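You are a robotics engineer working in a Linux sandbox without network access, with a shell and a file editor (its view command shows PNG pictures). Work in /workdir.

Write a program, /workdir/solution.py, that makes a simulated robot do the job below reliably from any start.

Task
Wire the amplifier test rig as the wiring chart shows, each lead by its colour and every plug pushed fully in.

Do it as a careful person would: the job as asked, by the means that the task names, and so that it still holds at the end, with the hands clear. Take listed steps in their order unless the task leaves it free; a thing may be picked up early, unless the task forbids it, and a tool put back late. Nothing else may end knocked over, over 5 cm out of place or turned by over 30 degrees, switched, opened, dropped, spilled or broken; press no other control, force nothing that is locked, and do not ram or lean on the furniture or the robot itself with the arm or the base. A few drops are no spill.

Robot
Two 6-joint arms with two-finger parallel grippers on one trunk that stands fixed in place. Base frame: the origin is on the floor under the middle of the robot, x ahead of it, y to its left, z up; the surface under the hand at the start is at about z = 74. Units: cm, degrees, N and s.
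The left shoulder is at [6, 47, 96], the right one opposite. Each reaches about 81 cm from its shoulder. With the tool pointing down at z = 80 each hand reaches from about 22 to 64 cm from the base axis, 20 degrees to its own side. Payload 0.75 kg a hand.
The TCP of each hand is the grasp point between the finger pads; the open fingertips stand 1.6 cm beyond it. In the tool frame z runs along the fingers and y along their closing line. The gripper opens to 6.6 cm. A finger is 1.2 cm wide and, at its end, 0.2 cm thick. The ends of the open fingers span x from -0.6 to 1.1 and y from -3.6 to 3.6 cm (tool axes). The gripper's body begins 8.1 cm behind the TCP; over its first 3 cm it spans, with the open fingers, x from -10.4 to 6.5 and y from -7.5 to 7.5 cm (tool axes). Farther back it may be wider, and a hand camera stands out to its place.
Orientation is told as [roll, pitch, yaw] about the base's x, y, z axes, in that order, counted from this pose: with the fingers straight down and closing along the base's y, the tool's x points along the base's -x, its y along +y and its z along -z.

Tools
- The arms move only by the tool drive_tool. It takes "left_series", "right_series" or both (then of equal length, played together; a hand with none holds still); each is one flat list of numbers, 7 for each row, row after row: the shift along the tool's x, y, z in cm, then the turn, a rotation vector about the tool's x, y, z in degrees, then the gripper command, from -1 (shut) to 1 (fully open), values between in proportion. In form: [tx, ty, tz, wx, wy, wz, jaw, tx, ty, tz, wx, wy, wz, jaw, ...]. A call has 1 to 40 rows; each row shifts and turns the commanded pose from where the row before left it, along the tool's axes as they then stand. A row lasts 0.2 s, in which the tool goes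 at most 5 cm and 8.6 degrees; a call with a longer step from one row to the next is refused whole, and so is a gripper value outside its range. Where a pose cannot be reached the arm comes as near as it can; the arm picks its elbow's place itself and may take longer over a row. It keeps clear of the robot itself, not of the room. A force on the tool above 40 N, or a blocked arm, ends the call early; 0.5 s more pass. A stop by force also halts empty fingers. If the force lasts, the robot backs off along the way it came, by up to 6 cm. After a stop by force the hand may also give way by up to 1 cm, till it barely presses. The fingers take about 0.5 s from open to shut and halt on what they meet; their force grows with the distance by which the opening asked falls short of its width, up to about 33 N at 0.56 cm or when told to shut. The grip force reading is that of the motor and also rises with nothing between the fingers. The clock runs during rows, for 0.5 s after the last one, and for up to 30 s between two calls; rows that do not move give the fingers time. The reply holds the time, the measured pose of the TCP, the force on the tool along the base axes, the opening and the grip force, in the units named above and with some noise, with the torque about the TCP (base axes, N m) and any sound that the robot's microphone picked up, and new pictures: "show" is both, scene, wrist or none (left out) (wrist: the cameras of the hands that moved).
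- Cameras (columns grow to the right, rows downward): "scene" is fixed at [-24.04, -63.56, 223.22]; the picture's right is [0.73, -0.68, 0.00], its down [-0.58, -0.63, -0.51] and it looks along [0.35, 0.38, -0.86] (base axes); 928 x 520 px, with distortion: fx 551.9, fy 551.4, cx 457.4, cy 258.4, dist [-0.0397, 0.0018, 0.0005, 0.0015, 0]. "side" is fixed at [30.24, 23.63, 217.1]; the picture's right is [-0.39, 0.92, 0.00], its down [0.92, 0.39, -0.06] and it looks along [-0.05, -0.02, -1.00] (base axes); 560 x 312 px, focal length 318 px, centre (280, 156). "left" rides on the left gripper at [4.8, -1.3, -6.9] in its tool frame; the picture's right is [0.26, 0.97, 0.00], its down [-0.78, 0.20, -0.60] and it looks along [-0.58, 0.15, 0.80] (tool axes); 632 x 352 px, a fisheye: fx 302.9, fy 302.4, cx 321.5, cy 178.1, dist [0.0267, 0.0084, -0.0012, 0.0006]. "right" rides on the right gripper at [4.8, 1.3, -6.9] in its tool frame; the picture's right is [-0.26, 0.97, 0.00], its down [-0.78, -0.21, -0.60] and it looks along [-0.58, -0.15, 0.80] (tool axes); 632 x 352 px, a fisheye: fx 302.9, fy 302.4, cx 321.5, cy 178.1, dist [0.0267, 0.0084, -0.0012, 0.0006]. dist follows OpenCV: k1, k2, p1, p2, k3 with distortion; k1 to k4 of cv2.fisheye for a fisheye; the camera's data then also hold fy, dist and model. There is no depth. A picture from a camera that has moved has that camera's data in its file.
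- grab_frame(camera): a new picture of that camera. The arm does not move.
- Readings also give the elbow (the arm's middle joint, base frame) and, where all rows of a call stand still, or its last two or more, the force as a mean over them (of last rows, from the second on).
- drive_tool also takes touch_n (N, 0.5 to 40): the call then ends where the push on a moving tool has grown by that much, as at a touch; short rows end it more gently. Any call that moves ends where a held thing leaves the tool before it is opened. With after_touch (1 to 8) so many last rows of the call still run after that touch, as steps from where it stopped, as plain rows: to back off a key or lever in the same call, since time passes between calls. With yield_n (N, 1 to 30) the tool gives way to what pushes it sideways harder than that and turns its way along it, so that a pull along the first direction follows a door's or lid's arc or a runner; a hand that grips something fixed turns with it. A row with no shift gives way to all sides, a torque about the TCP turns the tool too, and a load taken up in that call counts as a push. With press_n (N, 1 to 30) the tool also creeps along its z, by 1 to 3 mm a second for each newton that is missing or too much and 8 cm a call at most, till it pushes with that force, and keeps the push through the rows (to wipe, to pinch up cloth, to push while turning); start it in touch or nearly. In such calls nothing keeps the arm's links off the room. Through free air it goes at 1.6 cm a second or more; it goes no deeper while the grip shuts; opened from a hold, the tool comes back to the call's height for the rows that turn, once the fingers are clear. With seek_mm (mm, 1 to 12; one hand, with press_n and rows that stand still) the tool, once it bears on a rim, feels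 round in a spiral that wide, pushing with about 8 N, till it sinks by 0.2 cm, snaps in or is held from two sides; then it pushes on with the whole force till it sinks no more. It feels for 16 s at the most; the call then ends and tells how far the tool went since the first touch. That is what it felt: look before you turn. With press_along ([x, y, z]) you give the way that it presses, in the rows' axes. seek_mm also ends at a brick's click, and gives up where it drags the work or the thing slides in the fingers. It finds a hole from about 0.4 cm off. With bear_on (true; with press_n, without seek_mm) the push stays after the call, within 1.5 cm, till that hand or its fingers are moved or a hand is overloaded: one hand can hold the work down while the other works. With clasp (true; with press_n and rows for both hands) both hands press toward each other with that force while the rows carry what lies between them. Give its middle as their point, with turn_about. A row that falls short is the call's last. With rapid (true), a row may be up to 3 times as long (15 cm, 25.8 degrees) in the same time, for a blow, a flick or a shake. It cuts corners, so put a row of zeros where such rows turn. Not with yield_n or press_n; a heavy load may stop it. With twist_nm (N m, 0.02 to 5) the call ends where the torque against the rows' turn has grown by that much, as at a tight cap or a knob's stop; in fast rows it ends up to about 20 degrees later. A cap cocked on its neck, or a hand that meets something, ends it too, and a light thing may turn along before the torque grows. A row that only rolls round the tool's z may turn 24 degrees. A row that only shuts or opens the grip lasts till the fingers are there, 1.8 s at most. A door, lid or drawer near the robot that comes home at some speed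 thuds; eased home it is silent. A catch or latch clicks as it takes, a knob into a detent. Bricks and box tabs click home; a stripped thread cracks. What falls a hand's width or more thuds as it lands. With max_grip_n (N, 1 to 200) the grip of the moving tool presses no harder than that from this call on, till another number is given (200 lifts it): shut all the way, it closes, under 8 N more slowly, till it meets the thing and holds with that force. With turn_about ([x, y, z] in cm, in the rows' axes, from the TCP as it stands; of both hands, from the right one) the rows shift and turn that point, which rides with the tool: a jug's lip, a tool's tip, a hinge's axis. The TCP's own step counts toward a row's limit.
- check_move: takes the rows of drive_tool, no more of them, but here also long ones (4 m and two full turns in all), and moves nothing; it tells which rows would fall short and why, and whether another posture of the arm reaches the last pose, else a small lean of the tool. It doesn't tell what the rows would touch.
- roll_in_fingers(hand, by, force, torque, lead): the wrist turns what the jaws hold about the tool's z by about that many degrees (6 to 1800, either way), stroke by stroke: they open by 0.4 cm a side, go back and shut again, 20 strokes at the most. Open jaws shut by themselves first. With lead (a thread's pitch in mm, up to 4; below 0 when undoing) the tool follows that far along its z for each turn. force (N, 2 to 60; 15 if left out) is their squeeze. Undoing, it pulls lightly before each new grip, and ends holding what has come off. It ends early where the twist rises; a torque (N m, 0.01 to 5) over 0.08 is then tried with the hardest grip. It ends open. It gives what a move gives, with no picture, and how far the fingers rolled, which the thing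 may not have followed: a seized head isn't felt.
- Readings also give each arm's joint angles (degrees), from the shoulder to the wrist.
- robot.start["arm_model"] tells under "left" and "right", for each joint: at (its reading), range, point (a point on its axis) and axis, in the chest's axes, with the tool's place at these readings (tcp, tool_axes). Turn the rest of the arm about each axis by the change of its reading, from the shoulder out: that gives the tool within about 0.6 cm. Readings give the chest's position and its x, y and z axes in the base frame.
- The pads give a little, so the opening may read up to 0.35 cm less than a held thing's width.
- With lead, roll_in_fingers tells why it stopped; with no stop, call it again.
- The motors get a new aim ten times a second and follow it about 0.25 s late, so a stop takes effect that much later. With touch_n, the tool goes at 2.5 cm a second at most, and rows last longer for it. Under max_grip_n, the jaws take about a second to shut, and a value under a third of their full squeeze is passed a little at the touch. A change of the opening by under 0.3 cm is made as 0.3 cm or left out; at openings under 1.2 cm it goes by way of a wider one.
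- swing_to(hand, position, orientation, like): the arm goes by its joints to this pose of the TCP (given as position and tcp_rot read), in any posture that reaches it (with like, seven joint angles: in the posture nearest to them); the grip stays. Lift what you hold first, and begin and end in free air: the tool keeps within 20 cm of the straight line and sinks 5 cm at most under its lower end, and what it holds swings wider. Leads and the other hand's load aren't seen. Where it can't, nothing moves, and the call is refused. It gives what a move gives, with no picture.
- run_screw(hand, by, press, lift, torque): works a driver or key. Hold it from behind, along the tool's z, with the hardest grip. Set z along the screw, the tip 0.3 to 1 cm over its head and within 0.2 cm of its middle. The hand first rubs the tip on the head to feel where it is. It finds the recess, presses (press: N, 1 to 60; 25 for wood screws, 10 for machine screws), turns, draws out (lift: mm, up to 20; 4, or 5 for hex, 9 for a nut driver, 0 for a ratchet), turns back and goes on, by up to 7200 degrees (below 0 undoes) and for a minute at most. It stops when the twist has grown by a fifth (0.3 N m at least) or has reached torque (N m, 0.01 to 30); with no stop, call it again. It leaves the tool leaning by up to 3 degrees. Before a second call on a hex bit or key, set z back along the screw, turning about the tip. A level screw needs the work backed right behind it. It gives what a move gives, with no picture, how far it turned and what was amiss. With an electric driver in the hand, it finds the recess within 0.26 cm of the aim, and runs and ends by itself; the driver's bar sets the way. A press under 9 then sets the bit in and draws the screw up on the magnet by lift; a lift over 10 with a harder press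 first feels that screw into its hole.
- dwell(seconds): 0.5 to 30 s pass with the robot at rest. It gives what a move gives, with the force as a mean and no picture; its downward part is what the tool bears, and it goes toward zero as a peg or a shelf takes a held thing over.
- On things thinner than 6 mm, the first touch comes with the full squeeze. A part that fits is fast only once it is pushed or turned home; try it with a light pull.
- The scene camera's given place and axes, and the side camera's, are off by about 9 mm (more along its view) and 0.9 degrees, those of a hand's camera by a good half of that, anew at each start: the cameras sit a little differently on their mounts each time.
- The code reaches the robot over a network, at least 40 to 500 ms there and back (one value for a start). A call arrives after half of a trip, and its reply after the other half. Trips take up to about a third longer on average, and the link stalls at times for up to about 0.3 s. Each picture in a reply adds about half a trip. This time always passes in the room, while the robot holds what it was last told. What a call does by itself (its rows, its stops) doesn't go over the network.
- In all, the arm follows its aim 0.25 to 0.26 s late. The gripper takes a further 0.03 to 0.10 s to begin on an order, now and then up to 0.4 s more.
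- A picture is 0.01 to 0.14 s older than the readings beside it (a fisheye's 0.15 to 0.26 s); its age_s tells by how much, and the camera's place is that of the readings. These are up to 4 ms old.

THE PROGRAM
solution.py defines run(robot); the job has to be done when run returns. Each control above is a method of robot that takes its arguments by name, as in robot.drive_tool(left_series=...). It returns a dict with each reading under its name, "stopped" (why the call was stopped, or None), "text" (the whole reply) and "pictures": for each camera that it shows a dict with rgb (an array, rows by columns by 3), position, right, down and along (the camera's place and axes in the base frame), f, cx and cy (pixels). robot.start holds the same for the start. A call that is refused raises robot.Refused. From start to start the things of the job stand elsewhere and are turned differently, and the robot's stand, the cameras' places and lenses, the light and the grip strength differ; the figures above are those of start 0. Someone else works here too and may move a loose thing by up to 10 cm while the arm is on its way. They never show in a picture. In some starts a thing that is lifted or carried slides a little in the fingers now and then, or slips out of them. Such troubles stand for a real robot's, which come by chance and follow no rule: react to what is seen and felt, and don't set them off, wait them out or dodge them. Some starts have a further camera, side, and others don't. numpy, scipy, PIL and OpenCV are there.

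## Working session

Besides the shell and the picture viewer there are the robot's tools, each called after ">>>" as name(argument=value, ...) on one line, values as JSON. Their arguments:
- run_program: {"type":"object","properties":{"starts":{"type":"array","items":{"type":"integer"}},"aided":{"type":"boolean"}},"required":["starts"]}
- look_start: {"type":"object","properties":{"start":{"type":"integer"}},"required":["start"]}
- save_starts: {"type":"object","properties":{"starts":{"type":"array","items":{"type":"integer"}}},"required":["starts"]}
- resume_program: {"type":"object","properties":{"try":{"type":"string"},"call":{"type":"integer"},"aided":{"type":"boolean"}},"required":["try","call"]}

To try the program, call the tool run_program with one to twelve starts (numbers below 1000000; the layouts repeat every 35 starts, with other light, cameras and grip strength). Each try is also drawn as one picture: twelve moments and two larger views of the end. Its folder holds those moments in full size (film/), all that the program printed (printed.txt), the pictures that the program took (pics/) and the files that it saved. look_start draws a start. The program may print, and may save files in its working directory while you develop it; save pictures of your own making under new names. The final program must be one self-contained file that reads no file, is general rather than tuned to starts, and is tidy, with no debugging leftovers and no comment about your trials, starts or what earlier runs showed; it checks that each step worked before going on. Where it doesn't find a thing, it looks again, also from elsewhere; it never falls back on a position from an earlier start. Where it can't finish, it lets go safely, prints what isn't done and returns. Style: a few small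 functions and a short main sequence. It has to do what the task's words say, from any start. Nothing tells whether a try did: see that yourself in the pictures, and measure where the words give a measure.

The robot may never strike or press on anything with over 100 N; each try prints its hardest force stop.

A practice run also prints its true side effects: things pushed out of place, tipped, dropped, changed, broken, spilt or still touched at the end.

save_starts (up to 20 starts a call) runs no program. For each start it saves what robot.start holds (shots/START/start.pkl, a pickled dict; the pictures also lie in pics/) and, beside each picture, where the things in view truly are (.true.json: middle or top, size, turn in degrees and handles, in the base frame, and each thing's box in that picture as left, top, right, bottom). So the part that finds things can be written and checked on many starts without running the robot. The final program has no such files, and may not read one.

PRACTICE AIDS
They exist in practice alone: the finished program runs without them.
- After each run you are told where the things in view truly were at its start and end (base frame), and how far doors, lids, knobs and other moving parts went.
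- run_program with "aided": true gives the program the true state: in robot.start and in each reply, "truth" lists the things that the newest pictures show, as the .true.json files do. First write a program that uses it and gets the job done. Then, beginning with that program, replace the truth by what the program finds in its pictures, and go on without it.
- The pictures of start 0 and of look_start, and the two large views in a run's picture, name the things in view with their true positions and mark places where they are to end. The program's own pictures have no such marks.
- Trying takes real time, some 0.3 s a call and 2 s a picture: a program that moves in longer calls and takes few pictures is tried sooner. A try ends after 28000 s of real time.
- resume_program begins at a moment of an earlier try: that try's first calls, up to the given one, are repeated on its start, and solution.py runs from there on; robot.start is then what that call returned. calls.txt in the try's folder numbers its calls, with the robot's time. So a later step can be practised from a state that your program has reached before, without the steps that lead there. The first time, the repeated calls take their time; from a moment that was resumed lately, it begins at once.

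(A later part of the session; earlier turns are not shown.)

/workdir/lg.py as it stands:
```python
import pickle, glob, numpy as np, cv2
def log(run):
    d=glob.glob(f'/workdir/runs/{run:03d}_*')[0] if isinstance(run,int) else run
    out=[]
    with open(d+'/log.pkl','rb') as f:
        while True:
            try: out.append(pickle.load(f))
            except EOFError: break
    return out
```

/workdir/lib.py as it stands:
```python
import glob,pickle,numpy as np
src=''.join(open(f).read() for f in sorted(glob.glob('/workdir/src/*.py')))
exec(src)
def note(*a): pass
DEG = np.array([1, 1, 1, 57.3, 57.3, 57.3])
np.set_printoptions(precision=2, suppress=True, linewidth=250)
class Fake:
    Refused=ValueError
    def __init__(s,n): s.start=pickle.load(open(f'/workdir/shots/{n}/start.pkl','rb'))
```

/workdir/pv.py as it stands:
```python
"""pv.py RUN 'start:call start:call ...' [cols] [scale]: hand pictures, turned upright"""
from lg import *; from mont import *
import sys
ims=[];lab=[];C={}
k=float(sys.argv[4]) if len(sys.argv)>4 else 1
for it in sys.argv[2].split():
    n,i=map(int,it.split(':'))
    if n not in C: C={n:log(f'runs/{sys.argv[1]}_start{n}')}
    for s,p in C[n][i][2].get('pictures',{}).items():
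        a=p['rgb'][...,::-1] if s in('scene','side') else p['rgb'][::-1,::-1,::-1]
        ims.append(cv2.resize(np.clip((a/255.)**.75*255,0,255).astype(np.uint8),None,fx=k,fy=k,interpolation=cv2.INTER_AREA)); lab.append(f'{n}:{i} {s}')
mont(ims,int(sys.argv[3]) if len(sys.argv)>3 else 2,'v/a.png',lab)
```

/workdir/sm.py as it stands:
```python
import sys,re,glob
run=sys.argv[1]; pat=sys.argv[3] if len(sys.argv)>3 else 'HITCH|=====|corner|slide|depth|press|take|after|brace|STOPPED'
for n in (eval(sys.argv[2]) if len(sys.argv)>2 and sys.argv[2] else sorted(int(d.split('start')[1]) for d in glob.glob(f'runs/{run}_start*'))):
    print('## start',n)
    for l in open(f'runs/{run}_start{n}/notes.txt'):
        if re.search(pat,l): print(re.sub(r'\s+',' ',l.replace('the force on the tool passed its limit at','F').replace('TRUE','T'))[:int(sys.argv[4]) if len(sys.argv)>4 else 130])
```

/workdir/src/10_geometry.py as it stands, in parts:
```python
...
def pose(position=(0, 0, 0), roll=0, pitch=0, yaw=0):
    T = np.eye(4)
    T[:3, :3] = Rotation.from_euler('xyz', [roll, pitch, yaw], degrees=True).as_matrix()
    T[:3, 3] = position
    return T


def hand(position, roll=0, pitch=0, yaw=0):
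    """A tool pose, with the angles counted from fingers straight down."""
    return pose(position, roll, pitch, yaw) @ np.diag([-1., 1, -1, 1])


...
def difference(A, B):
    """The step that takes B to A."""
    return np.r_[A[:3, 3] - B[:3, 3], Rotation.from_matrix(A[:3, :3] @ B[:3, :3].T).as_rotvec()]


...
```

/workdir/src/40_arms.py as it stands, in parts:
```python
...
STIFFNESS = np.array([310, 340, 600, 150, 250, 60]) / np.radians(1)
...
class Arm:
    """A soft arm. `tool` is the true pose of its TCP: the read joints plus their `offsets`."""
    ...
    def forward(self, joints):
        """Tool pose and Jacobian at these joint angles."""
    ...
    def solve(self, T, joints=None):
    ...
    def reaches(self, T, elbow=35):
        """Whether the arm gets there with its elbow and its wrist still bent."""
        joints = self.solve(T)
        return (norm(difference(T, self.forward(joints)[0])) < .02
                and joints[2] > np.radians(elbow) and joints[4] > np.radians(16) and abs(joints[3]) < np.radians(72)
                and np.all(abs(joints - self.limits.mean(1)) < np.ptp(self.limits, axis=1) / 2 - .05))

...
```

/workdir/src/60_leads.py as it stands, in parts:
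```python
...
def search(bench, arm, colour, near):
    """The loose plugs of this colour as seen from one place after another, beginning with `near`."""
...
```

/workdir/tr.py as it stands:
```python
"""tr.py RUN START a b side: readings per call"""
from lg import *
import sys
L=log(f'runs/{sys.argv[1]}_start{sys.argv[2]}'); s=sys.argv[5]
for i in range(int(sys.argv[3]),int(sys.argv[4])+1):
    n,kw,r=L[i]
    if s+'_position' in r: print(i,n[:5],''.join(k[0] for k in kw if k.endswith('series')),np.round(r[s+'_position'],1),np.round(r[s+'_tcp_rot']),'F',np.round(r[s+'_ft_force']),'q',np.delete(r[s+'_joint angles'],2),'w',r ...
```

```bash
cd /workdir && cat > q9.py <<'E'
from lib import *
from lg import log
import sys,re
for d in sorted(glob.glob('runs/042_start*')):
    L=log(d); B={int(l.split()[0]) for l in open(d+'/notes.txt') if ' bear ' in l and re.search(r'bear . \[ *-\d',l)}
    P=lambda r,s: hand(r[s+'_position'],*r[s+'_tcp_rot'])
    C={s:P(L[0][2],s) for s in('left','right')}; out=[]
    for i,(n,kw,r) in enumerate(L):
        if 'left_position' not in r: continue
        for s in C:
            if n=='drive_tool' and s+'_series' in kw:
                for row in np.reshape(kw[s+'_series'],(-1,7)):
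                    T=pose(row[:3]); T[:3,:3]=Rotation.from_rotvec(row[3:6],degrees=True).as_matrix(); C[s]=C[s]@T
                if r.get('stopped') or 'out of reach' in r['text']: C[s]=P(r,s)
                if i in B and i+1 not in B:
                    nx=next((j for j in range(i+1,len(L)) if L[j][0]=='drive_tool'),None)
                    if nx and s+'_series' not in L[nx][1]:
                        df=difference(C[s],P(r,s)); out.append(f"{i}{s[0]}:{norm(df[:3]):.1f}/{np.degrees(norm(df[3:])):.0f}:{norm(r[s+'_ft_force']):.0f}>{norm(L[nx][2][s+'_ft_force']):.0f}")
            if n=='swing_to' and kw['hand']==s: C[s]=hand(kw['position'],*kw['orientation'])
    print(d[8:],' '.join(out)); del L
E
python q9.py
```

```text
_start0 26r:3.8/4:23>24 210r:3.9/4:23>22 227r:3.9/4:19>18 275r:3.8/4:19>18 397r:3.8/5:25>25
_start10 26r:3.7/4:17>17 170r:3.8/4:17>19 217r:3.8/4:18>19
_start12 25r:3.8/4:18>28 67r:3.5/4:20>20 121r:3.8/4:23>23 241r:3.3/4:18>17 288l:2.4/3:29>27 329l:3.5/4:18>18 366l:3.8/5:29>29
_start13 26r:3.8/4:19>19 71r:3.5/4:23>22 93r:7.0/9:19>21 109r:3.8/4:23>23 205r:3.3/4:17>18 249l:3.8/4:19>19 289l:3.5/4:17>19 326l:6.6/7:26>27 392l:10.6/12:15>17
_start14 27r:5.0/6:31>31 274r:2.3/3:29>28 317l:3.2/4:23>23 355l:2.8/4:21>21 395l:3.9/4:20>21 431l:2.9/4:19>18 481l:3.9/4:18>18 519l:3.0/4:24>23
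_start19 26r:3.4/4:20>20 67r:3.2/4:17>18 115r:3.2/4:16>18 174r:0.7/1:9>3 296r:3.1/4:18>18 331l:3.8/4:31>31
_start25 27r:3.8/4:21>22 169r:3.8/4:30>30 186r:3.9/4:19>25 203r:3.9/4:27>26 220r:3.9/5:29>20 237r:3.9/4:32>28 274r:3.5/4:25>24 325l:2.4/3:29>27 367l:3.3/4:24>23 417l:2.4/3:28>25 467l:3.5/4:25>23 503l:3.8/4:32>30 540l:3.6/4:19>19
_start33 27r:5.1/6:23>4 139r:4.7/6:11>10
_start34 25r:3.8/4:19>20 249r:3.6/4:22>21 283l:3.8/4:31>30 332l:3.8/4:21>22 370l:3.2/4:16>17 406l:3.8/4:17>18 447l:3.4/4:19>20 492l:5.3/6:31>29 531l:3.5/4:18>17
_start6 25r:3.8/4:24>23 130r:8.8/10:20>21 182r:2.4/3:30>27 259r:3.5/4:19>20 296l:3.8/4:19>20 337l:3.2/4:19>20 423l:3.8/4:23>24 477l:3.4/4:21>18 516l:5.3/6:31>31 555l:3.5/4:16>16
_start7 25r:3.2/4:23>24 67r:3.2/4:22>22 102r:3.5/4:26>26 207r:3.0/4:17>18 242l:3.8/4:16>15
_start8 25r:3.7/4:18>18 198r:3.8/4:19>19 214r:2.4/3:29>27 231r:3.8/4:19>19 248r:3.8/4:24>24 265r:3.8/4:18>18 284r:6.7/7:32>31 351r:5.9/7:13>11 377r:5.9/7:13>12 403r:5.9/7:14>5
```

```bash
cd /workdir && python - <<'E'
from lg import *
np.set_printoptions(precision=2,suppress=True,linewidth=200)
L=log('runs/042_start33')
for i in (26,27,28,29):
    n,kw,r=L[i]; print(i,n,{k:(np.reshape(v,(-1,7)) if 'series' in k else v) for k,v in kw.items()}); print(r['text'][:900] if i in (27,28) else '')
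E
sed -n 26,30p runs/042_start33/times.txt; sed -n 26,30p runs/042_start33/calls.txt | cut -c1-200
```

```text
26 drive_tool {'show': 'none', 'right_series': array([[ 0.33, -0.15,  0.2 ,  0.32,  0.44, -0.47, -1.  ],
       [ 0.33, -0.15,  0.21,  0.32,  0.44, -0.47, -1.  ],
       [ 0.33, -0.15,  0.21,  0.32,  0.43, -0.47, -1.  ],
       [ 0.32, -0.14,  0.21,  0.33,  0.43, -0.48, -1.  ],
       [ 0.  ,  0.  ,  0.  ,  0.  ,  0.  ,  0.  , -1.  ]])}

27 drive_tool {'show': 'none', 'right_series': array([[ 0.28, -0.15,  0.2 ,  0.24,  0.36, -0.17, -1.  ],
       [ 0.28, -0.15,  0.2 ,  0.24,  0.36, -0.18, -1.  ],
       [ 0.28, -0.15,  0.21,  0.25,  0.36, -0.18, -1.  ],
       [ 0.28, -0.14,  0.21,  0.25,  0.36, -0.18, -1.  ],
       [ 0.  ,  0.  ,  0.  ,  0.  ,  0.  ,  0.  , -1.  ]])}
time: 64.1
left_position: [29.0, 69.51, 95.46]
left_tcp_rot: [-3.4, 15.6, 0.5]
left_ft_force: [-6.1, -5.6, -2.1]
left_torque: [0.13, -0.21, 0.0]
left_gripper_width: 6.55
left_gripper_force: 0.1
left_joint angles: [-40.0, 5.7, 0.0, 105.0, -7.2, 83.7, -37.4]
left_elbow: [12.8, 52.7, 125.3]
right_position: [51.06, -1.57, 80.68]
right_tcp_rot: [33.1, -15.4, -7.3]
right_ft_force: [9.7, 0.3, 20.8]
right_torque: [-0.87, -0.06, -0.45]
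right_gripper_width: 0.0
right_gripper_force: 25.6
right_joint angles: [41.8, 48.7, 0.0, 70.3, 23.5, 28.4, 26.9]
right_elbow: [25.71, -29.4, 111.31]
right joints allow a turn about the tool's z of: [150.0, -200.0]
chest position: [-0.01, 0.01, 96.0]
chest axes: [[1.0, 0.0, 0.0001], [0.0, 1.0, -0.0001], [-0.0001, 0.0001, 1.0]]
28 drive_tool {'show': 'wrist', 'left_series': array([[-0.13, -0.55, -0.97, -0.38, -1.92,  0.19,  1.  ],
       [ 0.  ,  0.  ,  0.  ,  0.  ,  0.  ,  0.  ,  1.  ],
       [ 0.  ,  0.  ,  0.  ,  0.  ,  0.  ,  0.  ,  1.  ]])}
time: 65.9
left_position: [29.31, 69.09, 95.77]
left_tcp_rot: [-3.7, 14.7, 0.2]
left_ft_force: [4.8, 5.9, -4.3]
left_mean force: [3.71, 4.15, -5.16]
left_torque: [0.25, -0.2, -0.03]
left_gripper_width: 6.55
left_gripper_force: 0.1
left_joint angles: [-39.5, 5.1, 0.0, 105.0, -6.4, 83.8, -37.4]
left_elbow: [12.59, 52.52, 125.4]
right_position: [50.98, -1.4, 80.93]
right_tcp_rot: [33.1, -15.5, -7.0]
right_ft_force: [-3.4, -2.1, -0.2]
right_mean force: [-3.32, -2.22, 0.16]
right_torque: [0.15, -0.21, -0.13]
right_gripper_width: 0.0
right_gripper_force: 0.1
right_joint angles: [42.0, 48.6, 0.0, 70.0, 23.3, 28.8, 27.1]
right_elbow: [25.59, -29.29, 111.41]
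left joints allow a turn about the tool's z of: [130.0, -210.0]
chest position: [-0.01, 0.0, 96.0]
chest axes: [[1.0, 0.0, 0.0], [0.0, 1.0, 0.0], [0.0, 0.0, 1.0]]
29 drive_tool {'show': 'none', 'left_series': array([[-0.47, -0.  ,  0.47, -1.61, -1.43,  6.1 ,  0.27],
       [-0.45,  0.03,  0.48, -1.43, -1.46,  6.13,  0.27],
       [-0.44,  0.07,  0.49, -1.25, -1.49,  6.16,  0.27],
       [-0.41,  0.1 ,  0.51, -1.07, -1.51,  6.18,  0.27],
       [-0.39,  0.14,  0.52, -0.89, -1.54,  6.19,  0.27],
       [-0.36,  0.17,  0.53, -0.71, -1.57,  6.2 ,  0.27],
       [-0.32,  0.2 ,  0.54, -0.52, -1.6 ,  6.2 ,  0.27],
       [-0.28,  0.23,  0.55, -0.34, -1.63,  6.2 ,  0.27],
       [-0.24,  0.25,  0.56, -0.16, -1.66,  6.19,  0.27],
       [-0.2 ,  0.27,  0.57,  0.03, -1.69,  6.18,  0.27]])}

26 5.4 1.7 0
27 3.6 1.7 0
28 33.4 1.8 1
29 6.8 2.9 0
30 5.9 2.5 0
26 62.4 s drive_tool
27 64.1 s drive_tool
28 65.9 s drive_tool
29 68.8 s drive_tool
30 71.3 s drive_tool
```

```bash
cd /workdir && python - <<'E'
from lg import *
import glob
for d in sorted(glob.glob('runs/042_start*')):
    L=[(i,n,kw,r) for i,(n,kw,r) in enumerate(log(d)) if 'left_position' in r]; out=[]
    for (i,n,kw,a),(j,m,kw2,b) in zip(L,L[1:]):
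        for s in('left','right'):
            if s+'_series' not in kw2 and kw2.get('hand')!=s:
                g0,g1=a[s+'_gripper_force'],b[s+'_gripper_force']; f0,f1=(np.linalg.norm(x[s+'_ft_force']) for x in (a,b))
                if abs(g0-g1)>8 or (f0>14 and f1<.4*f0): out.append(f"{j}{s[0]}:{m[:2]} g{g0:.0f}>{g1:.0f} F{f0:.0f}>{f1:.0f} q{b[s+'_joint angles'][1]:.0f}")
    print(d[8:],len(out),' | '.join(out[:9])); del L
E
python tr.py 042 6 24 29 right; python - <<'E'
import sys; sys.path.insert(0,'/workdir')
from lg import *
L=log('/workdir/runs/042_start6'); print([(i,L[i][2].get('right_gripper_force')) for i in range(10,40)])
L=log('/workdir/runs/042_start33'); print([(i,L[i][2].get('right_gripper_force')) for i in list(range(10,40))+list(range(130,145))])
E
```

```text
_start0 1 363r:dr g26>26 F20>5 q52
_start10 0 
_start12 0 
_start13 2 79r:dr g25>25 F17>1 q44 | 382l:dr g25>0 F31>3 q52
_start14 0 
_start19 0 
_start25 0 
_start33 1 28r:dr g26>0 F23>4 q49
_start34 0 
_start6 0 
_start7 0 
_start8 1 286r:dr g25>0 F31>3 q53
24 drive r [50.2  1.2 80.1] [ 32. -16.  -6.] F [ 8.  0. 13.] q [44.6 52.1 64.2 18.4 30.7 33.1] w 0.0  
25 drive r [50.2  1.2 80.1] [ 32. -15.  -6.] F [15.  6. 18.] q [44.6 52.1 64.2 18.4 30.8 33.3] w 0.0  
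26 drive l [50.2  1.2 80.1] [ 32. -15.  -6.] F [15.  6. 17.] q [44.6 52.1 64.2 18.5 30.8 33.3] w 0.0  
28 drive l [50.2  1.1 80.1] [ 32. -15.  -6.] F [15.  6. 17.] q [44.6 52.1 64.2 18.5 30.8 33.3] w 0.0  
29 drive l [50.2  1.1 80.1] [ 32. -15.  -6.] F [15.  5. 16.] q [44.6 52.1 64.2 18.5 30.8 33.3] w 0.0  
[(10, 0.0), (11, 25.8), (12, 25.1), (13, 25.4), (14, 24.8), (15, 25.1), (16, 25.0), (17, 24.4), (18, 24.6), (19, 24.9), (20, 25.3), (21, 24.9), (22, 25.3), (23, 25.4), (24, 25.1), (25, 25.2), (26, 25.3), (27, None), (28, 25.2), (29, 25.0), (30, 25.1), (31, 25.0), (32, 25.3), (33, 25.1), (34, 25.2), (35, 24.4), (36, 24.5), (37, 25.0), (38, 24.6), (39, 25.2)]
[(10, 0.0), (11, 26.3), (12, 25.9), (13, 25.7), (14, 25.7), (15, 25.1), (16, 25.7), (17, 25.6), (18, 25.7), (19, 25.6), (20, 26.4), (21, 25.9), (22, 25.3), (23, 25.4), (24, 25.4), (25, 25.8), (26, 25.7), (27, 25.6), (28, 0.1), (29, 0.0), (30, 0.0), (31, 0.2), (32, 0.1), (33, 0.0), (34, 0.1), (35, 0.1), (36, 0.1), (37, 0.0), (38, 0.0), (39, 0.1), (130, 0.1), (131, 0.1), (132, 0.0), (133, 0.0), (134, 0.0), (135, 0.2), (136, 0.0), (137, 0.1), (138, 0.1), (139, 0.1), (140, 0.1), (141, 0.0), (142, 0.1), (143, 0.1), (144, 0.0)]
```

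```bash
cd /workdir && python sm.py 042 "[19]" "." 175 | awk '$1>=526' ; python tr.py 042 19 529 535 right;  python sm.py 042 "[7]" "." 175 | awk '$1>=424 && $1<=444' | grep -v " move l"; python tr.py 042 7 428 432 right
```

```text
526 t847 move r [ 36.8 -19.9 85.2 14.5 -4.4 -2.7] err [-0.47 -0.27 -0.75 -0.56 0.5 0.05] w 6.60 F [11. 9. -4.] lag [ 0.4 1.9 0.8 -0.6 -0.4 0.3] v 4 
526 t847 rigfit (1.5, 1.5, 0) 195.79 0.24 [-0.05 0.01 0.04 0.19 -0.02 0.09] 
526 t847 after SPK - [39.56 -7.66 74. ] -1.45 T d[0.08 3.55 0.06] yaw0 tilt90 
526 t847 slide miss [-10.49 -12.65] -7.66 
527 t849 move l [ 51.2 -0.4 86.5 -32. -13.4 6.2] err [-0.42 -0.14 -0.53 0.85 0.49 -0.69] w 0.00 F [-2. 0. -7.] lag [ 0.1 3. 0.3 0.1 0.4 -0.3] v 4 
527 t849 move r [ 36.6 -20.3 86.3 13.7 -3.7 -2.6] err [-0.24 -0.46 -0.71 -0.75 0.65 0.05] w 6.60 F [-1. -1. -9.] lag [ 0. 2. 1.3 0.3 -0.5 -0.5] v 4 
528 t852 move l [33.9 45.2 93.7 0.4 5.8 -0.2] err [-0.07 0.17 -0.26 0.45 0.8 -0.27] w 0.00 F [11. -2. -2.] lag [ 0.2 1.6 -0.4 0.1 -0. 0.2] v 4 
528 t852 move r [ 33.4 -45.3 93.3 -0.3 6.4 0.1] err [-0.65 -0.3 -0.66 -0.28 1.39 0.12] w 6.60 F [ 8. 1. -6.] lag [-0.1 1.3 0.9 0.2 -0.4 -0.1] v 4 
529 t854 move l [ 36.9 26.8 86.9 0.8 -27.1 -2.2] err [-0.45 0.39 -0.67 0.77 0.86 -0.34] w 0.00 F [-4. 4. 4.] lag [-0.3 -0.1 0.6 0.5 0. -0.6] v 4 
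529 t854 move r [ 35.2 -41.8 87.2 -0.4 -9.4 -1. ] err [-0.36 -0.28 -0.42 -0.33 0.59 0.41] w 0.00 F [ 2. -1. 7.] lag [-0.6 -0.3 0.4 0.3 -0. -0.9] v 4 
530 t855 move l [ 37.1 26.6 83.9 0.7 -27.5 -2.2] err [-0.23 0.15 -0.33 0.6 0.44 -0.46] w 0.00 F [ 1. -3. 6.] lag [-0.2 -0.2 0. 0.5 0.3 -0.8] v 4 
530 t855 move r [ 35.3 -41.8 83.9 -0.3 -9.4 -0.9] err [-0.31 -0.23 -0.3 -0.3 0.6 0.53] w 0.00 F [ 2. -0. 7.] lag [-0.5 -0.3 0.1 0.4 0.2 -1.1] v 4 
531 t856 move l [ 37.3 26.6 81.2 0.6 -27.4 -2. ] err [-0.04 0.18 -0.4 0.52 0.63 -0.29] w 0.00 F [ 1. -2. 6.] lag [-0. 0.2 -0.4 1.1 0.2 -1.4] v 4 
531 t856 move r [ 35.5 -41.8 81.3 -0.4 -9.4 -0.9] err [-0.11 -0.19 -0.32 -0.36 0.61 0.44] w 0.00 F [ 2. -1. 6.] lag [-0.5 0.1 -0.3 0.3 0.4 -0.8] v 4 
532 t858 move l [ 38.2 26.6 81.2 0.4 -27.3 -1.8] err [-0.06 0.19 -0.38 0.42 0.68 -0.14] w 0.00 F [-8. 6. 4.] lag [-0.1 0.1 0.5 0.4 0. -0.9] v 0.50 
532 t858 move r [ 36.2 -41.8 81.2 0.2 -8.9 -2.3] err [-0.31 -0.18 -0.39 0.25 1.08 -0.78] w 0.00 F [-9. -1. 3.] lag [-0.2 0. 0.7 0.4 -0. -0.9] v 0.50 
534 t862 STOPPED stopped in row 6 (right hand): F 40 N (the readings are from after the stop); the commanded pose is now the me 
534 t862 HITCH the arm was stopped @ slide_rig>shove>move>drive 
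535 t863 move l [ 40.6 26.3 87.2 -0.2 -27.1 -1.2] err [-0.14 -0.08 0.19 -0.33 0.01 -0.35] w 0.00 F [ 1. 1. -8.] lag [ 0. 1. 0.8 0.1 -0.5 -0.4] v 4 
535 t863 move r [ 38.7 -41.5 87. 0.2 -7.6 -2.5] err [-0.01 0.21 -0.02 0.25 -0.03 -0.1 ] w 0.00 F [ -0. -0. -10.] lag [ 0.3 1.2 0.6 -0.2 -0.4 0.5] v 4 
536 t864 reset left [ 0.09 1.01 0.72 -0.47 -0.16 0.55] 
537 t864 reset right [ 0.23 1.17 0.54 -0.16 -0.2 0.32] 
538 t866 move l [48. 16.3 91.5 0.2 0.9 0.3] err [-0.02 -0.07 -0.53 0.18 0.95 0.02] w 6.57 F [-13. 9. -1.] lag [ 0.2 0.7 -0.1 -0.1 0.3 0.2] v 4 
538 t866 rigfit (2.5, 2.5, 0) 37.06 0.06 [-0.44 -2.6 0.02 -0.02 0. -1.07] 
538 t866 HITCH the rig is not in sight @ slide_rig>locate_rig>sight_rig 
538 t866 rigfit (12, 12, 0) 27.87 0.04 [-0.08 -0.18 -0.06 0.03 -0. 0.83] 
538 t866 HITCH the rig is not in sight @ slide_rig>locate_rig>sight_rig 
539 t869 move l [46.9 24.5 97.3 0.9 0.8 0.3] err [-0.01 0.22 -0.65 0.89 0.77 -0.01] w 6.57 F [14. -8. 1.] lag [ 0.2 2.5 -0.2 0.1 -0. 0.3] v 4 
539 t869 rigfit (2.5, 2.5, 0) 35.04 0.06 [ 0.67 -2.83 0. 0. -0.01 -0.92] 
539 t869 HITCH the rig is not in sight @ slide_rig>locate_rig>sight_rig 
539 t869 rigfit (12, 12, 0) 36.34 0.04 [ 0.75 11.87 0.02 -0.02 0. -2.23] 
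539 t869 HITCH the rig is not in sight @ slide_rig>locate_rig>sight_rig 
540 t872 move l [ 53.8 9. 97.5 -8.9 -10.3 1.3] err [ -1.23 0.68 -0.54 -8.69 -10.38 0.22] w 6.57 F [-16. 14. -5.] lag [ -0.2 -13.8 29.5 -0.1 -14.8 0. ] v 4 
540 t872 rigfit (2.5, 2.5, 0) 40.99 0.10 [ 1. -0.05 -0.02 0. 0.01 -0.7 ] 
540 t872 HITCH the rig is not in sight @ slide_rig>locate_rig>sight_rig 
540 t872 rigfit (12, 12, 0) 80.58 0.08 [10.9 13.17 -0.01 0.02 0.01 -0.53] 
540 t872 HITCH the rig is not in sight @ slide_rig>locate_rig>sight_rig 
541 t875 move l [52.8 34.5 97.2 -0.3 0.7 0.5] err [-0.04 0.18 -0.76 -0.27 0.73 0.14] w 6.57 F [13. -4. -1.] lag [ 0. 2.3 0.4 -0.1 -0.3 0. ] v 4 
541 t875 rigfit (2.5, 2.5, 0) 24.20 0.06 [ 1.46 0.12 0.01 -0. -0. -1.37] 
541 t875 HITCH the rig is not in sight @ slide_rig>locate_rig>sight_rig 
541 t875 rigfit (12, 12, 0) 29.13 0.06 [ 1.1 12.33 -0.04 0.02 0.01 -2.26] 
541 t875 HITCH the rig is not in sight @ slide_rig>locate_rig>sight_rig 
541 t875 HITCH the rig is lost from sight @ slide_rig>locate_rig 
542 t878 move l [33.9 45. 93.5 -0.3 5.8 0.1] err [-0.1 0.03 -0.46 -0.25 0.82 0.09] w 6.57 F [11. -3. 1.] lag [ 0.1 1.7 -0.1 0.1 0.1 0. ] v 4 
542 t878 move r [ 33.8 -44.8 93.5 0.3 5.8 -0. ] err [-0.24 0.21 -0.52 0.31 0.78 -0.04] w 0.00 F [ 1. 1. -9.] lag [ 0.4 1.5 1.2 -0.1 -0.6 0.4] v 4 
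529 drive lr [ 35.2 -42.   87.2] [-0. -9. -2.] F [ 2. -1.  7.] q [ 11.3  -4.2 134.4  -3.5  41.4  16.1] w 0.0  
530 drive lr [ 35.3 -42.   84. ] [-0. -9. -2.] F [ 2. -0.  7.] q [ 11.3   1.2 136.5  -4.1  33.9  16.9] w 0.0  
531 drive lr [ 35.5 -41.9  81.3] [-0. -9. -2.] F [ 2. -1.  6.] q [ 11.4   6.2 137.4  -5.   28.1  18. ] w 0.0  
532 drive lr [ 36.2 -41.9  81.2] [ 0. -8. -4.] F [-9. -1.  3.] q [ 10.7   7.4 135.7  -3.7  28.9  17.4] w 0.0  
533 drive lr [ 37.9 -41.9  81.2] [ 0. -8. -4.] F [-27.  -0.  12.] q [ 10.3  10.  131.6  -3.6  31.   16.8] w 0.0  
534 drive lr [ 38.7 -41.9  81.3] [ 0. -7. -4.] F [3. 1. 2.] q [  9.8  11.1 129.3  -2.9  32.8  15.9] w 0.0  STOP
535 drive lr [ 38.7 -41.7  87. ] [ 0. -7. -4.] F [ -0.  -0. -10.] q [ 10.1   2.7 126.2  -2.   44.3  15.2] w 0.0  
425 t678 move r [ 33.5 -45.2 93.7 -0.6 6.4 0.1] err [-0.52 -0.23 -0.34 -0.61 1.4 0.2 ] w 6.60 F [ 2. 1. -7.] lag [ 0.2 1.2 0.2 -0.1 0.3 0.3] v 4 
426 t680 move r [ 33.3 -42.6 87.7 -0.7 -9.8 -0. ] err [-0.13 -0.08 0.1 -0.73 0.22 0.17] w 0.00 F [ 9. -1. -1.] lag [ 0.1 0.8 -0.4 -0.5 1. 0.6] v 4 
427 t681 move r [ 33.1 -42.6 84.2 -0.6 -9.6 -0.1] err [-0.33 -0.05 -0.02 -0.59 0.41 0.18] w 0.00 F [0. 0. 6.] lag [ 0.5 -0.9 0. -1.1 0.8 1.2] v 4 
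428 t682 move r [ 33.2 -42.5 81.5 -0.2 -9.3 -0. ] err [-0.27 -0. -0.07 -0.21 0.7 0.28] w 0.00 F [2. 1. 8.] lag [ 0.3 -0.6 -0.2 -0.4 0.9 0.1] v 4 
429 t684 move r [ 34.5 -42.6 81.5 -0.3 -9.9 -0.1] err [ 0.1 -0.11 -0.05 -0.25 0.12 0.18] w 0.00 F [-10. -0. 1.] lag [ 0. -0.4 0.4 -0.5 0.3 0.3] v 0.50 
431 t687 STOPPED stopped in row 4 (right hand): F 40 N (the readings are from after the stop); the commanded pose is now the me 
431 t687 HITCH the arm was stopped @ slide_rig>shove>move>drive 
432 t688 move r [ 36.3 -42.3 87.2 0. -8.5 -0.6] err [-0.01 0.26 0.15 0.44 -0.05 0.02] w 0.00 F [-0. 0. -8.] lag [ 0.2 0.8 0.5 0.1 -0.1 0.1] v 4 
433 t689 reset left [ 0.13 1.24 0.74 -0.18 -0.1 0.16] 
434 t690 reset right [0.17 0.8 0.43 0.11 0.02 0.04] 
435 t692 rigfit (2.5, 2.5, 0) 46.95 0.08 [ 2.03 -2.52 0.03 -0.01 -0. -0.79] 
435 t692 HITCH the rig is not in sight @ slide_rig>locate_rig>sight_rig 
435 t692 rigfit (12, 12, 0) 67.28 0.27 [-7.69 0.03 -0.12 0.06 0.02 -0.77] 
435 t692 slide miss [-7.21 -8.15] -8.51 
436 t696 move r [ 33.9 -44.9 93.7 0.3 5.7 -0. ] err [-0.14 0.06 -0.31 0.29 0.68 -0.03] w 0.00 F [ 0. 1. -7.] lag [ 0.1 1.4 0.8 -0.2 -0.3 0.1] v 4 
437 t698 move r [ 34.3 -42.6 87.7 -0.1 -9.9 -0.7] err [-0.06 -0.1 0.07 -0.12 0.12 0.07] w 0.00 F [ 6. -1. 2.] lag [-0.4 0.8 -0.3 0.4 0.6 -0.5] v 4 
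438 t699 move r [ 34. -42.5 83.9 -0.2 -9.3 -0.1] err [-0.34 -0.05 -0.27 -0.15 0.75 0.74] w 0.00 F [2. 1. 7.] lag [-0.3 -0.3 0. 0.7 0.4 -1.3] v 4 
439 t700 move r [ 34. -42.5 81.3 -0.2 -9.4 -0.1] err [-0.37 -0.07 -0.28 -0.2 0.62 0.67] w 0.00 F [ 1. -0. 6.] lag [-0.3 -0.3 0.1 0.6 0.2 -1. ] v 4 
440 t702 move r [ 35. -42.7 81.3 -0.5 -9.3 -0.4] err [-0.26 -0.23 -0.3 -0.53 0.73 0.38] w 0.00 F [-9. -0. 1.] lag [ 0. -0.1 0.7 0. -0.1 -0.2] v 0.50 
442 t705 STOPPED stopped in row 3 (right hand): F 40 N (the readings are from after the stop); the commanded pose is now the me 
442 t705 HITCH the arm was stopped @ slide_rig>shove>move>drive 
443 t706 move r [ 36.7 -42.5 87.1 -0.5 -8.1 -1. ] err [-0.07 0.04 0.09 0.35 -0.15 -0.19] w 0.00 F [ 0. 1. -8.] lag [-0.1 0.8 0.8 -0.1 -0.4 0.1] v 4 
444 t707 reset left [ 0. 0.95 0.64 0.56 -0.04 -0.44] 
428 drive lr [ 33.9 -42.5  81.7] [  3. -10.  -6.] F [2. 1. 8.] q [  9.1   2.1 142.3   0.   25.   15.1] w 0.0  
429 drive lr [ 35.1 -42.7  81.8] [  3. -11.  -6.] F [-10.  -0.   1.] q [ 8.500e+00  3.600e+00  1.402e+02 -1.000e-01  2.500e+01  1.460e+01] w 0.0  
430 drive lr [ 36.7 -42.6  81.7] [  3. -10.  -7.] F [-25.   1.  13.] q [  8.    6.3 136.2   0.4  27.3  14. ] w 0.0  
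431 drive lr [ 37.  -42.7  81.7] [  3. -10.  -7.] F [ 6. -0.  0.] q [  7.8   6.9 135.3   0.5  28.   13.9] w 0.0  STOP
432 drive lr [ 37.  -42.1  87.4] [ 4. -9. -6.] F [-0.  0. -8.] q [  8.   -2.3 132.    2.2  40.4  12.3] w 0.0  
```

```bash
cd /workdir && python pv.py 042 "19:538 19:539 19:540 19:541 7:435 7:446" 3 .8; grep -h shoved runs/042_start*/notes.txt | awk '$2 ~ /t[6-9][0-9][0-9]|t1[0-9][0-9][0-9]/' | cut -c1-80
```

```text
514 t836 shoved [-14.   6.   3.] [-23.  -4.   2.]
484 t878 shoved [-16.   4.   2.] [-23.  -2.   3.]
472 t801 shoved [-18.  -8.   4.]
560 t955 shoved [-15.   0.   4.] [-23.  -9.   3.]
579 t1119 shoved [-16.   3.   2.] [-19.  -4.   5.]
568 t915 shoved [-16.   5.   2.] [-20.  -5.   5.]
595 t978 shoved [-16.   3.   3.] [-20.  -5.   4.]
477 t762 shoved [-15.   8.   4.] [-21.  -0.   5.]
430 t817 shoved [14. -2. -6.]
```

View /workdir/v/a.png

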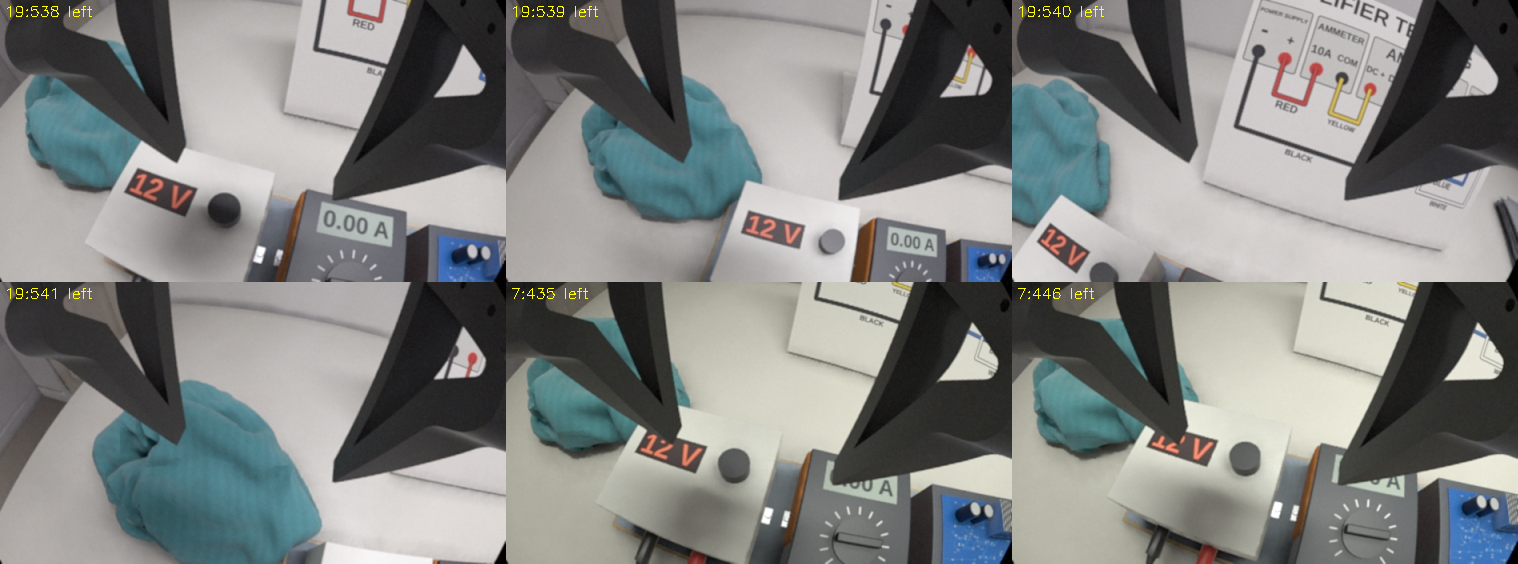

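```bash
cd /workdir && cat > q8.py <<'E'
from lib import *
r=Fake(7)
for side,p,pitch in(('right',(36,-42,81.3),-10),('right',(36,-33,81.3),-10),('right',(36,-33,81.3),-20),('right',(36,-33,81.3),-28),('right',(36,-42,81.3),0),('right',(44,-42,81.3),-10),('left',(38,26,81.3),-28),('left',(38,46,81.3),-20)):
    a=Arm(r,side); T=hand(p,pitch=pitch); q=a.solve(T); J=a.forward(q)[1][:3]; C=J@np.diag(1/STIFFNESS)@J.T
    print(side,p,pitch,a.reaches(T),np.degrees(q).round(),'F per cm x',np.linalg.solve(C,(1,0,0)).round(1),'per cm z',np.linalg.solve(C,(0,0,1)).round(1))
E
python q8.py; for s in 6 12 13 14 25 34; do n=$(grep shoved runs/042_start$s/notes.txt | awk '$2 ~ /t[6-9][0-9][0-9]|t1[0-9][0-9][0-9]/{print $1; exit}'); echo start $s; python tr.py 042 $s $((n-6)) $n right | grep lr | cut -c1-75| tail -5; done
```

```text
right (36, -42, 81.3) -10 True [ 11.   6. 137.  -4.  27.  14.] F per cm x [ 22.2   0.2 -19.4] per cm z [-19.4  -2.9  33.8]
right (36, -33, 81.3) -10 True [ 28.  10. 131.  -9.  30.  35.] F per cm x [ 21.1   2.2 -15.7] per cm z [-15.7  -6.6  27.7]
right (36, -33, 81.3) -20 True [ 31.   8. 138. -31.  20.  59.] F per cm x [ 28.7   2.4 -20.8] per cm z [-20.8  -7.4  31.4]
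right (36, -33, 81.3) -28 True [ 34.   8. 142. -68.  16.  98.] F per cm x [ 36.3   5.9 -26. ] per cm z [-26.   -8.8  34.6]
right (36, -42, 81.3) 0 True [  9.  10. 130.   0.  40.   9.] F per cm x [ 18.    0.7 -14.4] per cm z [-14.4  -2.4  29. ]
right (44, -42, 81.3) -10 True [  8.  17. 120.  -3.  33.  10.] F per cm x [ 21.4   1.2 -14.4] per cm z [-14.4  -1.8  20.6]
left (38, 26, 81.3) -28 True [ 43.  15. 130. -54.  23.  91.] F per cm x [ 29.2  -7.9 -17.9] per cm z [-17.9   9.3  23.7]
left (38, 46, 81.3) -20 False [  2.   6. 141.  -3.  13.   6.] F per cm x [ 27.2   0.3 -23.8] per cm z [-23.8   0.5  34.8]
start 6
591 drive lr [ 37.5 -31.8  81.2] [ -4. -27.   4.] F [-18.  -5.   5.] q [ 35
592 drive lr [ 39.6 -31.8  81.1] [ -4. -27.   4.] F [-18.  -4.   4.] q [ 32
593 drive lr [ 41.6 -31.9  81.1] [ -4. -27.   5.] F [-18.  -3.   5.] q [ 30
594 drive lr [ 43.7 -31.7  81.2] [ -3. -27.   5.] F [-18.  -4.   4.] q [ 28
595 drive lr [ 45.4 -31.9  81.2] [ -4. -27.   5.] F [-20.  -5.   4.] q [ 27
start 12
510 drive lr [ 37.1 -36.8  81.2] [ -1. -19.   1.] F [-24.  -2.   8.] q [ 23
511 drive lr [ 39.1 -36.8  81.2] [ -1. -19.   1.] F [-22.  -1.   7.] q [ 21
512 drive lr [ 41.2 -36.8  81.2] [ -1. -19.   1.] F [-21.  -3.   3.] q [ 20
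513 drive lr [ 43.2 -36.8  81.3] [ -1. -19.   1.] F [-22.  -3.   6.] q [ 18
514 drive lr [ 45.  -36.8  81.3] [ -1. -19.   1.] F [-23.  -4.   2.] q [ 17
start 13
480 drive lr [ 42. -38.  81.] [  1. -19.   1.] F [-19.  -1.   3.] q [ 16.3 
481 drive lr [ 44.1 -37.9  81.1] [  1. -19.   1.] F [-21.  -2.   3.] q [ 15
482 drive lr [ 46.2 -38.   81.2] [  1. -19.   1.] F [-19.  -3.   3.] q [ 14
483 drive lr [ 48.2 -37.9  81.3] [  1. -19.   1.] F [-22.  -2.   3.] q [ 13
484 drive lr [ 49.9 -37.9  81.4] [  1. -20.   1.] F [-23.  -2.   3.] q [ 13
start 14
start 25
575 drive lr [ 37.1 -31.9  81.2] [ -0. -27.   2.] F [-18.  -4.   4.] q [ 34
576 drive lr [ 39.  -31.8  81.3] [ -0. -27.   2.] F [-17.  -4.   6.] q [ 32
577 drive lr [ 41.1 -31.5  81.4] [  0. -28.   2.] F [-18.  -6.   5.] q [ 30
578 drive lr [ 43.1 -31.5  81.5] [  0. -28.   2.] F [-19.  -4.   4.] q [ 28
579 drive lr [ 44.6 -31.4  81.5] [  1. -28.   2.] F [-19.  -4.   5.] q [ 27
start 34
564 drive lr [ 33.7 -31.4  81.2] [ -2. -27.   6.] F [-9. -5.  2.] q [ 39.5 
565 drive lr [ 35.1 -31.4  81. ] [ -2. -27.   6.] F [-17.  -4.   7.] q [ 37
566 drive lr [ 36.9 -31.4  81.2] [ -2. -27.   6.] F [-20.  -4.   3.] q [ 35
567 drive lr [ 38.5 -31.3  81.4] [ -2. -28.   5.] F [-20.  -5.   4.] q [ 33
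568 drive lr [ 39.9 -31.3  81.5] [ -2. -28.   5.] F [-20.  -5.   5.] q [ 32
```

```bash
cd /workdir && python sm.py 042 "[8,10,25,0]" "=====|carried|after|take|close|HITCH" 150 | sed 's/ 74.55\]/]/; s/T d\[.*//; s/ j(.*//' | awk '$2 ~ /^t/ {t=substr($2,2)+0; if (t<170 || t>350) next} {print}' | head -70
```

```text
## start 8
91 t177 after DC + [38.16 2.67 74. ] -0.01 
94 t184 ===== red supply + 15 [26.74 58.39] -123.96 
98 t191 close red (0, -20, 0) [26.62 58.41] -124.56 moved [-0.11 0.02 0. 0. 0. -0.6 ] 
103 t199 take 1.04 table 73.98 held-plug [-0.06 0.04 -0.02 0. 0. -0.05] 
108 t207 TEXT taken 
108 t207 carried THINGS b(33,37,84) b(26,49,75) b(36,9,78) b(36,16,78) b(36,51,75) b(41,68,75)
182 t332 after supply + [39.62 2.65 74. ] -3.16 
## start 10
86 t175 after DC + [40.19 2.62 74. ] -0.27 
89 t181 ===== red supply + 15 [43.09 56.19] -122.38 
92 t189 close red (0, -20, 0) [43.13 56.27] -125.21 moved [ 0.04 0.08 0. 0. 0. -2.83] 
97 t197 take 1.03 table 73.92 held-plug [ 0. -0. -0.08 0. 0. 0.05] 
102 t204 TEXT taken 
102 t204 carried THINGS b(36,36,84) b(44,47,75) b(39,17,78) b(39,9,78) b(40,68,75) b(43,69,75)
154 t297 after supply + [41.51 2.46 74. ] -3.78 
171 t332 ===== red 10A 15 [46.7 44.54] -73.12 
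173 t338 HITCH the red plug is not where it was seen @ connect>fetch>look_closely 
173 t338 ===== red 10A 60 [46.7 44.54] -73.12 
176 t342 HITCH the red plug is not where it was seen @ connect>fetch>look_closely 
178 t348 ===== red 10A 15 [46.81 44.45] -74.98 
## start 25
85 t175 after COM [38.52 2.27 74. ] -1.06 
88 t180 ===== yellow DC + 15 [29.56 41.49] 68.45 
91 t186 close yellow (0, -15, 0) [29.45 41.48] 68.10 moved [-0.11 -0.01 0. 0. 0. -0.35] 
96 t194 take 1.04 table 73.98 held-plug [ 0.22 -0.09 -0.02 0. 0. -0.03] 
116 t230 after DC + [38.49 2.24 74. ] -1.08 
119 t237 ===== red supply + 15 [25.08 57.87] -63.00 
126 t244 close red (0, -20, -10) [24.95 58.02] -63.09 moved [-0.13 0.15 0. 0. 0. -0.09] 
131 t252 take 1.04 table 73.96 held-plug [ 0.07 0.04 -0.04 -4.51 8.93 -0.24] 
136 t260 TEXT taken 
136 t260 carried THINGS b(36,36,84) b(18,40,75) b(38,9,78) b(34,54,75) b(38,56,75) b(28,-59,75) b(32,-58,75) b(36,-55,75) b(39,-56,75) 
151 t288 after supply + [38.55 2.24 74. ] -1.07 
161 t314 HITCH no loose red plug was found @ connect>fetch 
## start 0
91 t174 ===== red supply + 15 [39.94 61.76] -77.00 
93 t180 close red (0, -20, 0) [39.75 61.93] -78.74 moved [-0.18 0.17 0. 0. 0. -1.74] 
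98 t187 take 1.02 table 73.89 held-plug [ 0.01 0. -0.11 0. 0. -0.47] 
103 t193 TEXT taken 
103 t193 carried THINGS b(38,56,75) b(36,41,84) b(39,21,78) b(39,14,78) b(29,59,75) b(33,59,75)
119 t222 after supply + [39.66 6.93 74. ] -0.46 
122 t226 ===== red 10A 15 [32.56 45.93] 61.64 
124 t231 close red (0, -15, 0) [32.43 46.11] 61.14 moved [-0.13 0.18 0. 0. 0. -0.51] 
129 t239 take 1.02 table 73.95 held-plug [ 0.13 -0.07 -0.05 0. 0. 0.65] 
148 t270 after 10A [39.67 6.94 74. ] -0.48 
150 t274 ===== black supply - 15 [29.17 60.31] -91.25 
153 t280 close black (0, -20, 0) [29.03 60.4] -92.42 moved [-0.13 0.08 0. 0. 0. -1.17] 
158 t288 take 1.02 table 73.93 held-plug [ 0.07 -0. -0.07 0. 0. -0.82] 
163 t294 TEXT taken 
163 t294 carried THINGS b(39,25,78) b(39,34,78) b(39,21,78) b(39,14,78) b(36,45,84) b(32,54,75)
188 t338 HITCH the arm was stopped @ plug_in>press_from_behind>press>bear>drive 
192 t346 after supply - [40.67 6.96 74. ] -2.75 
```

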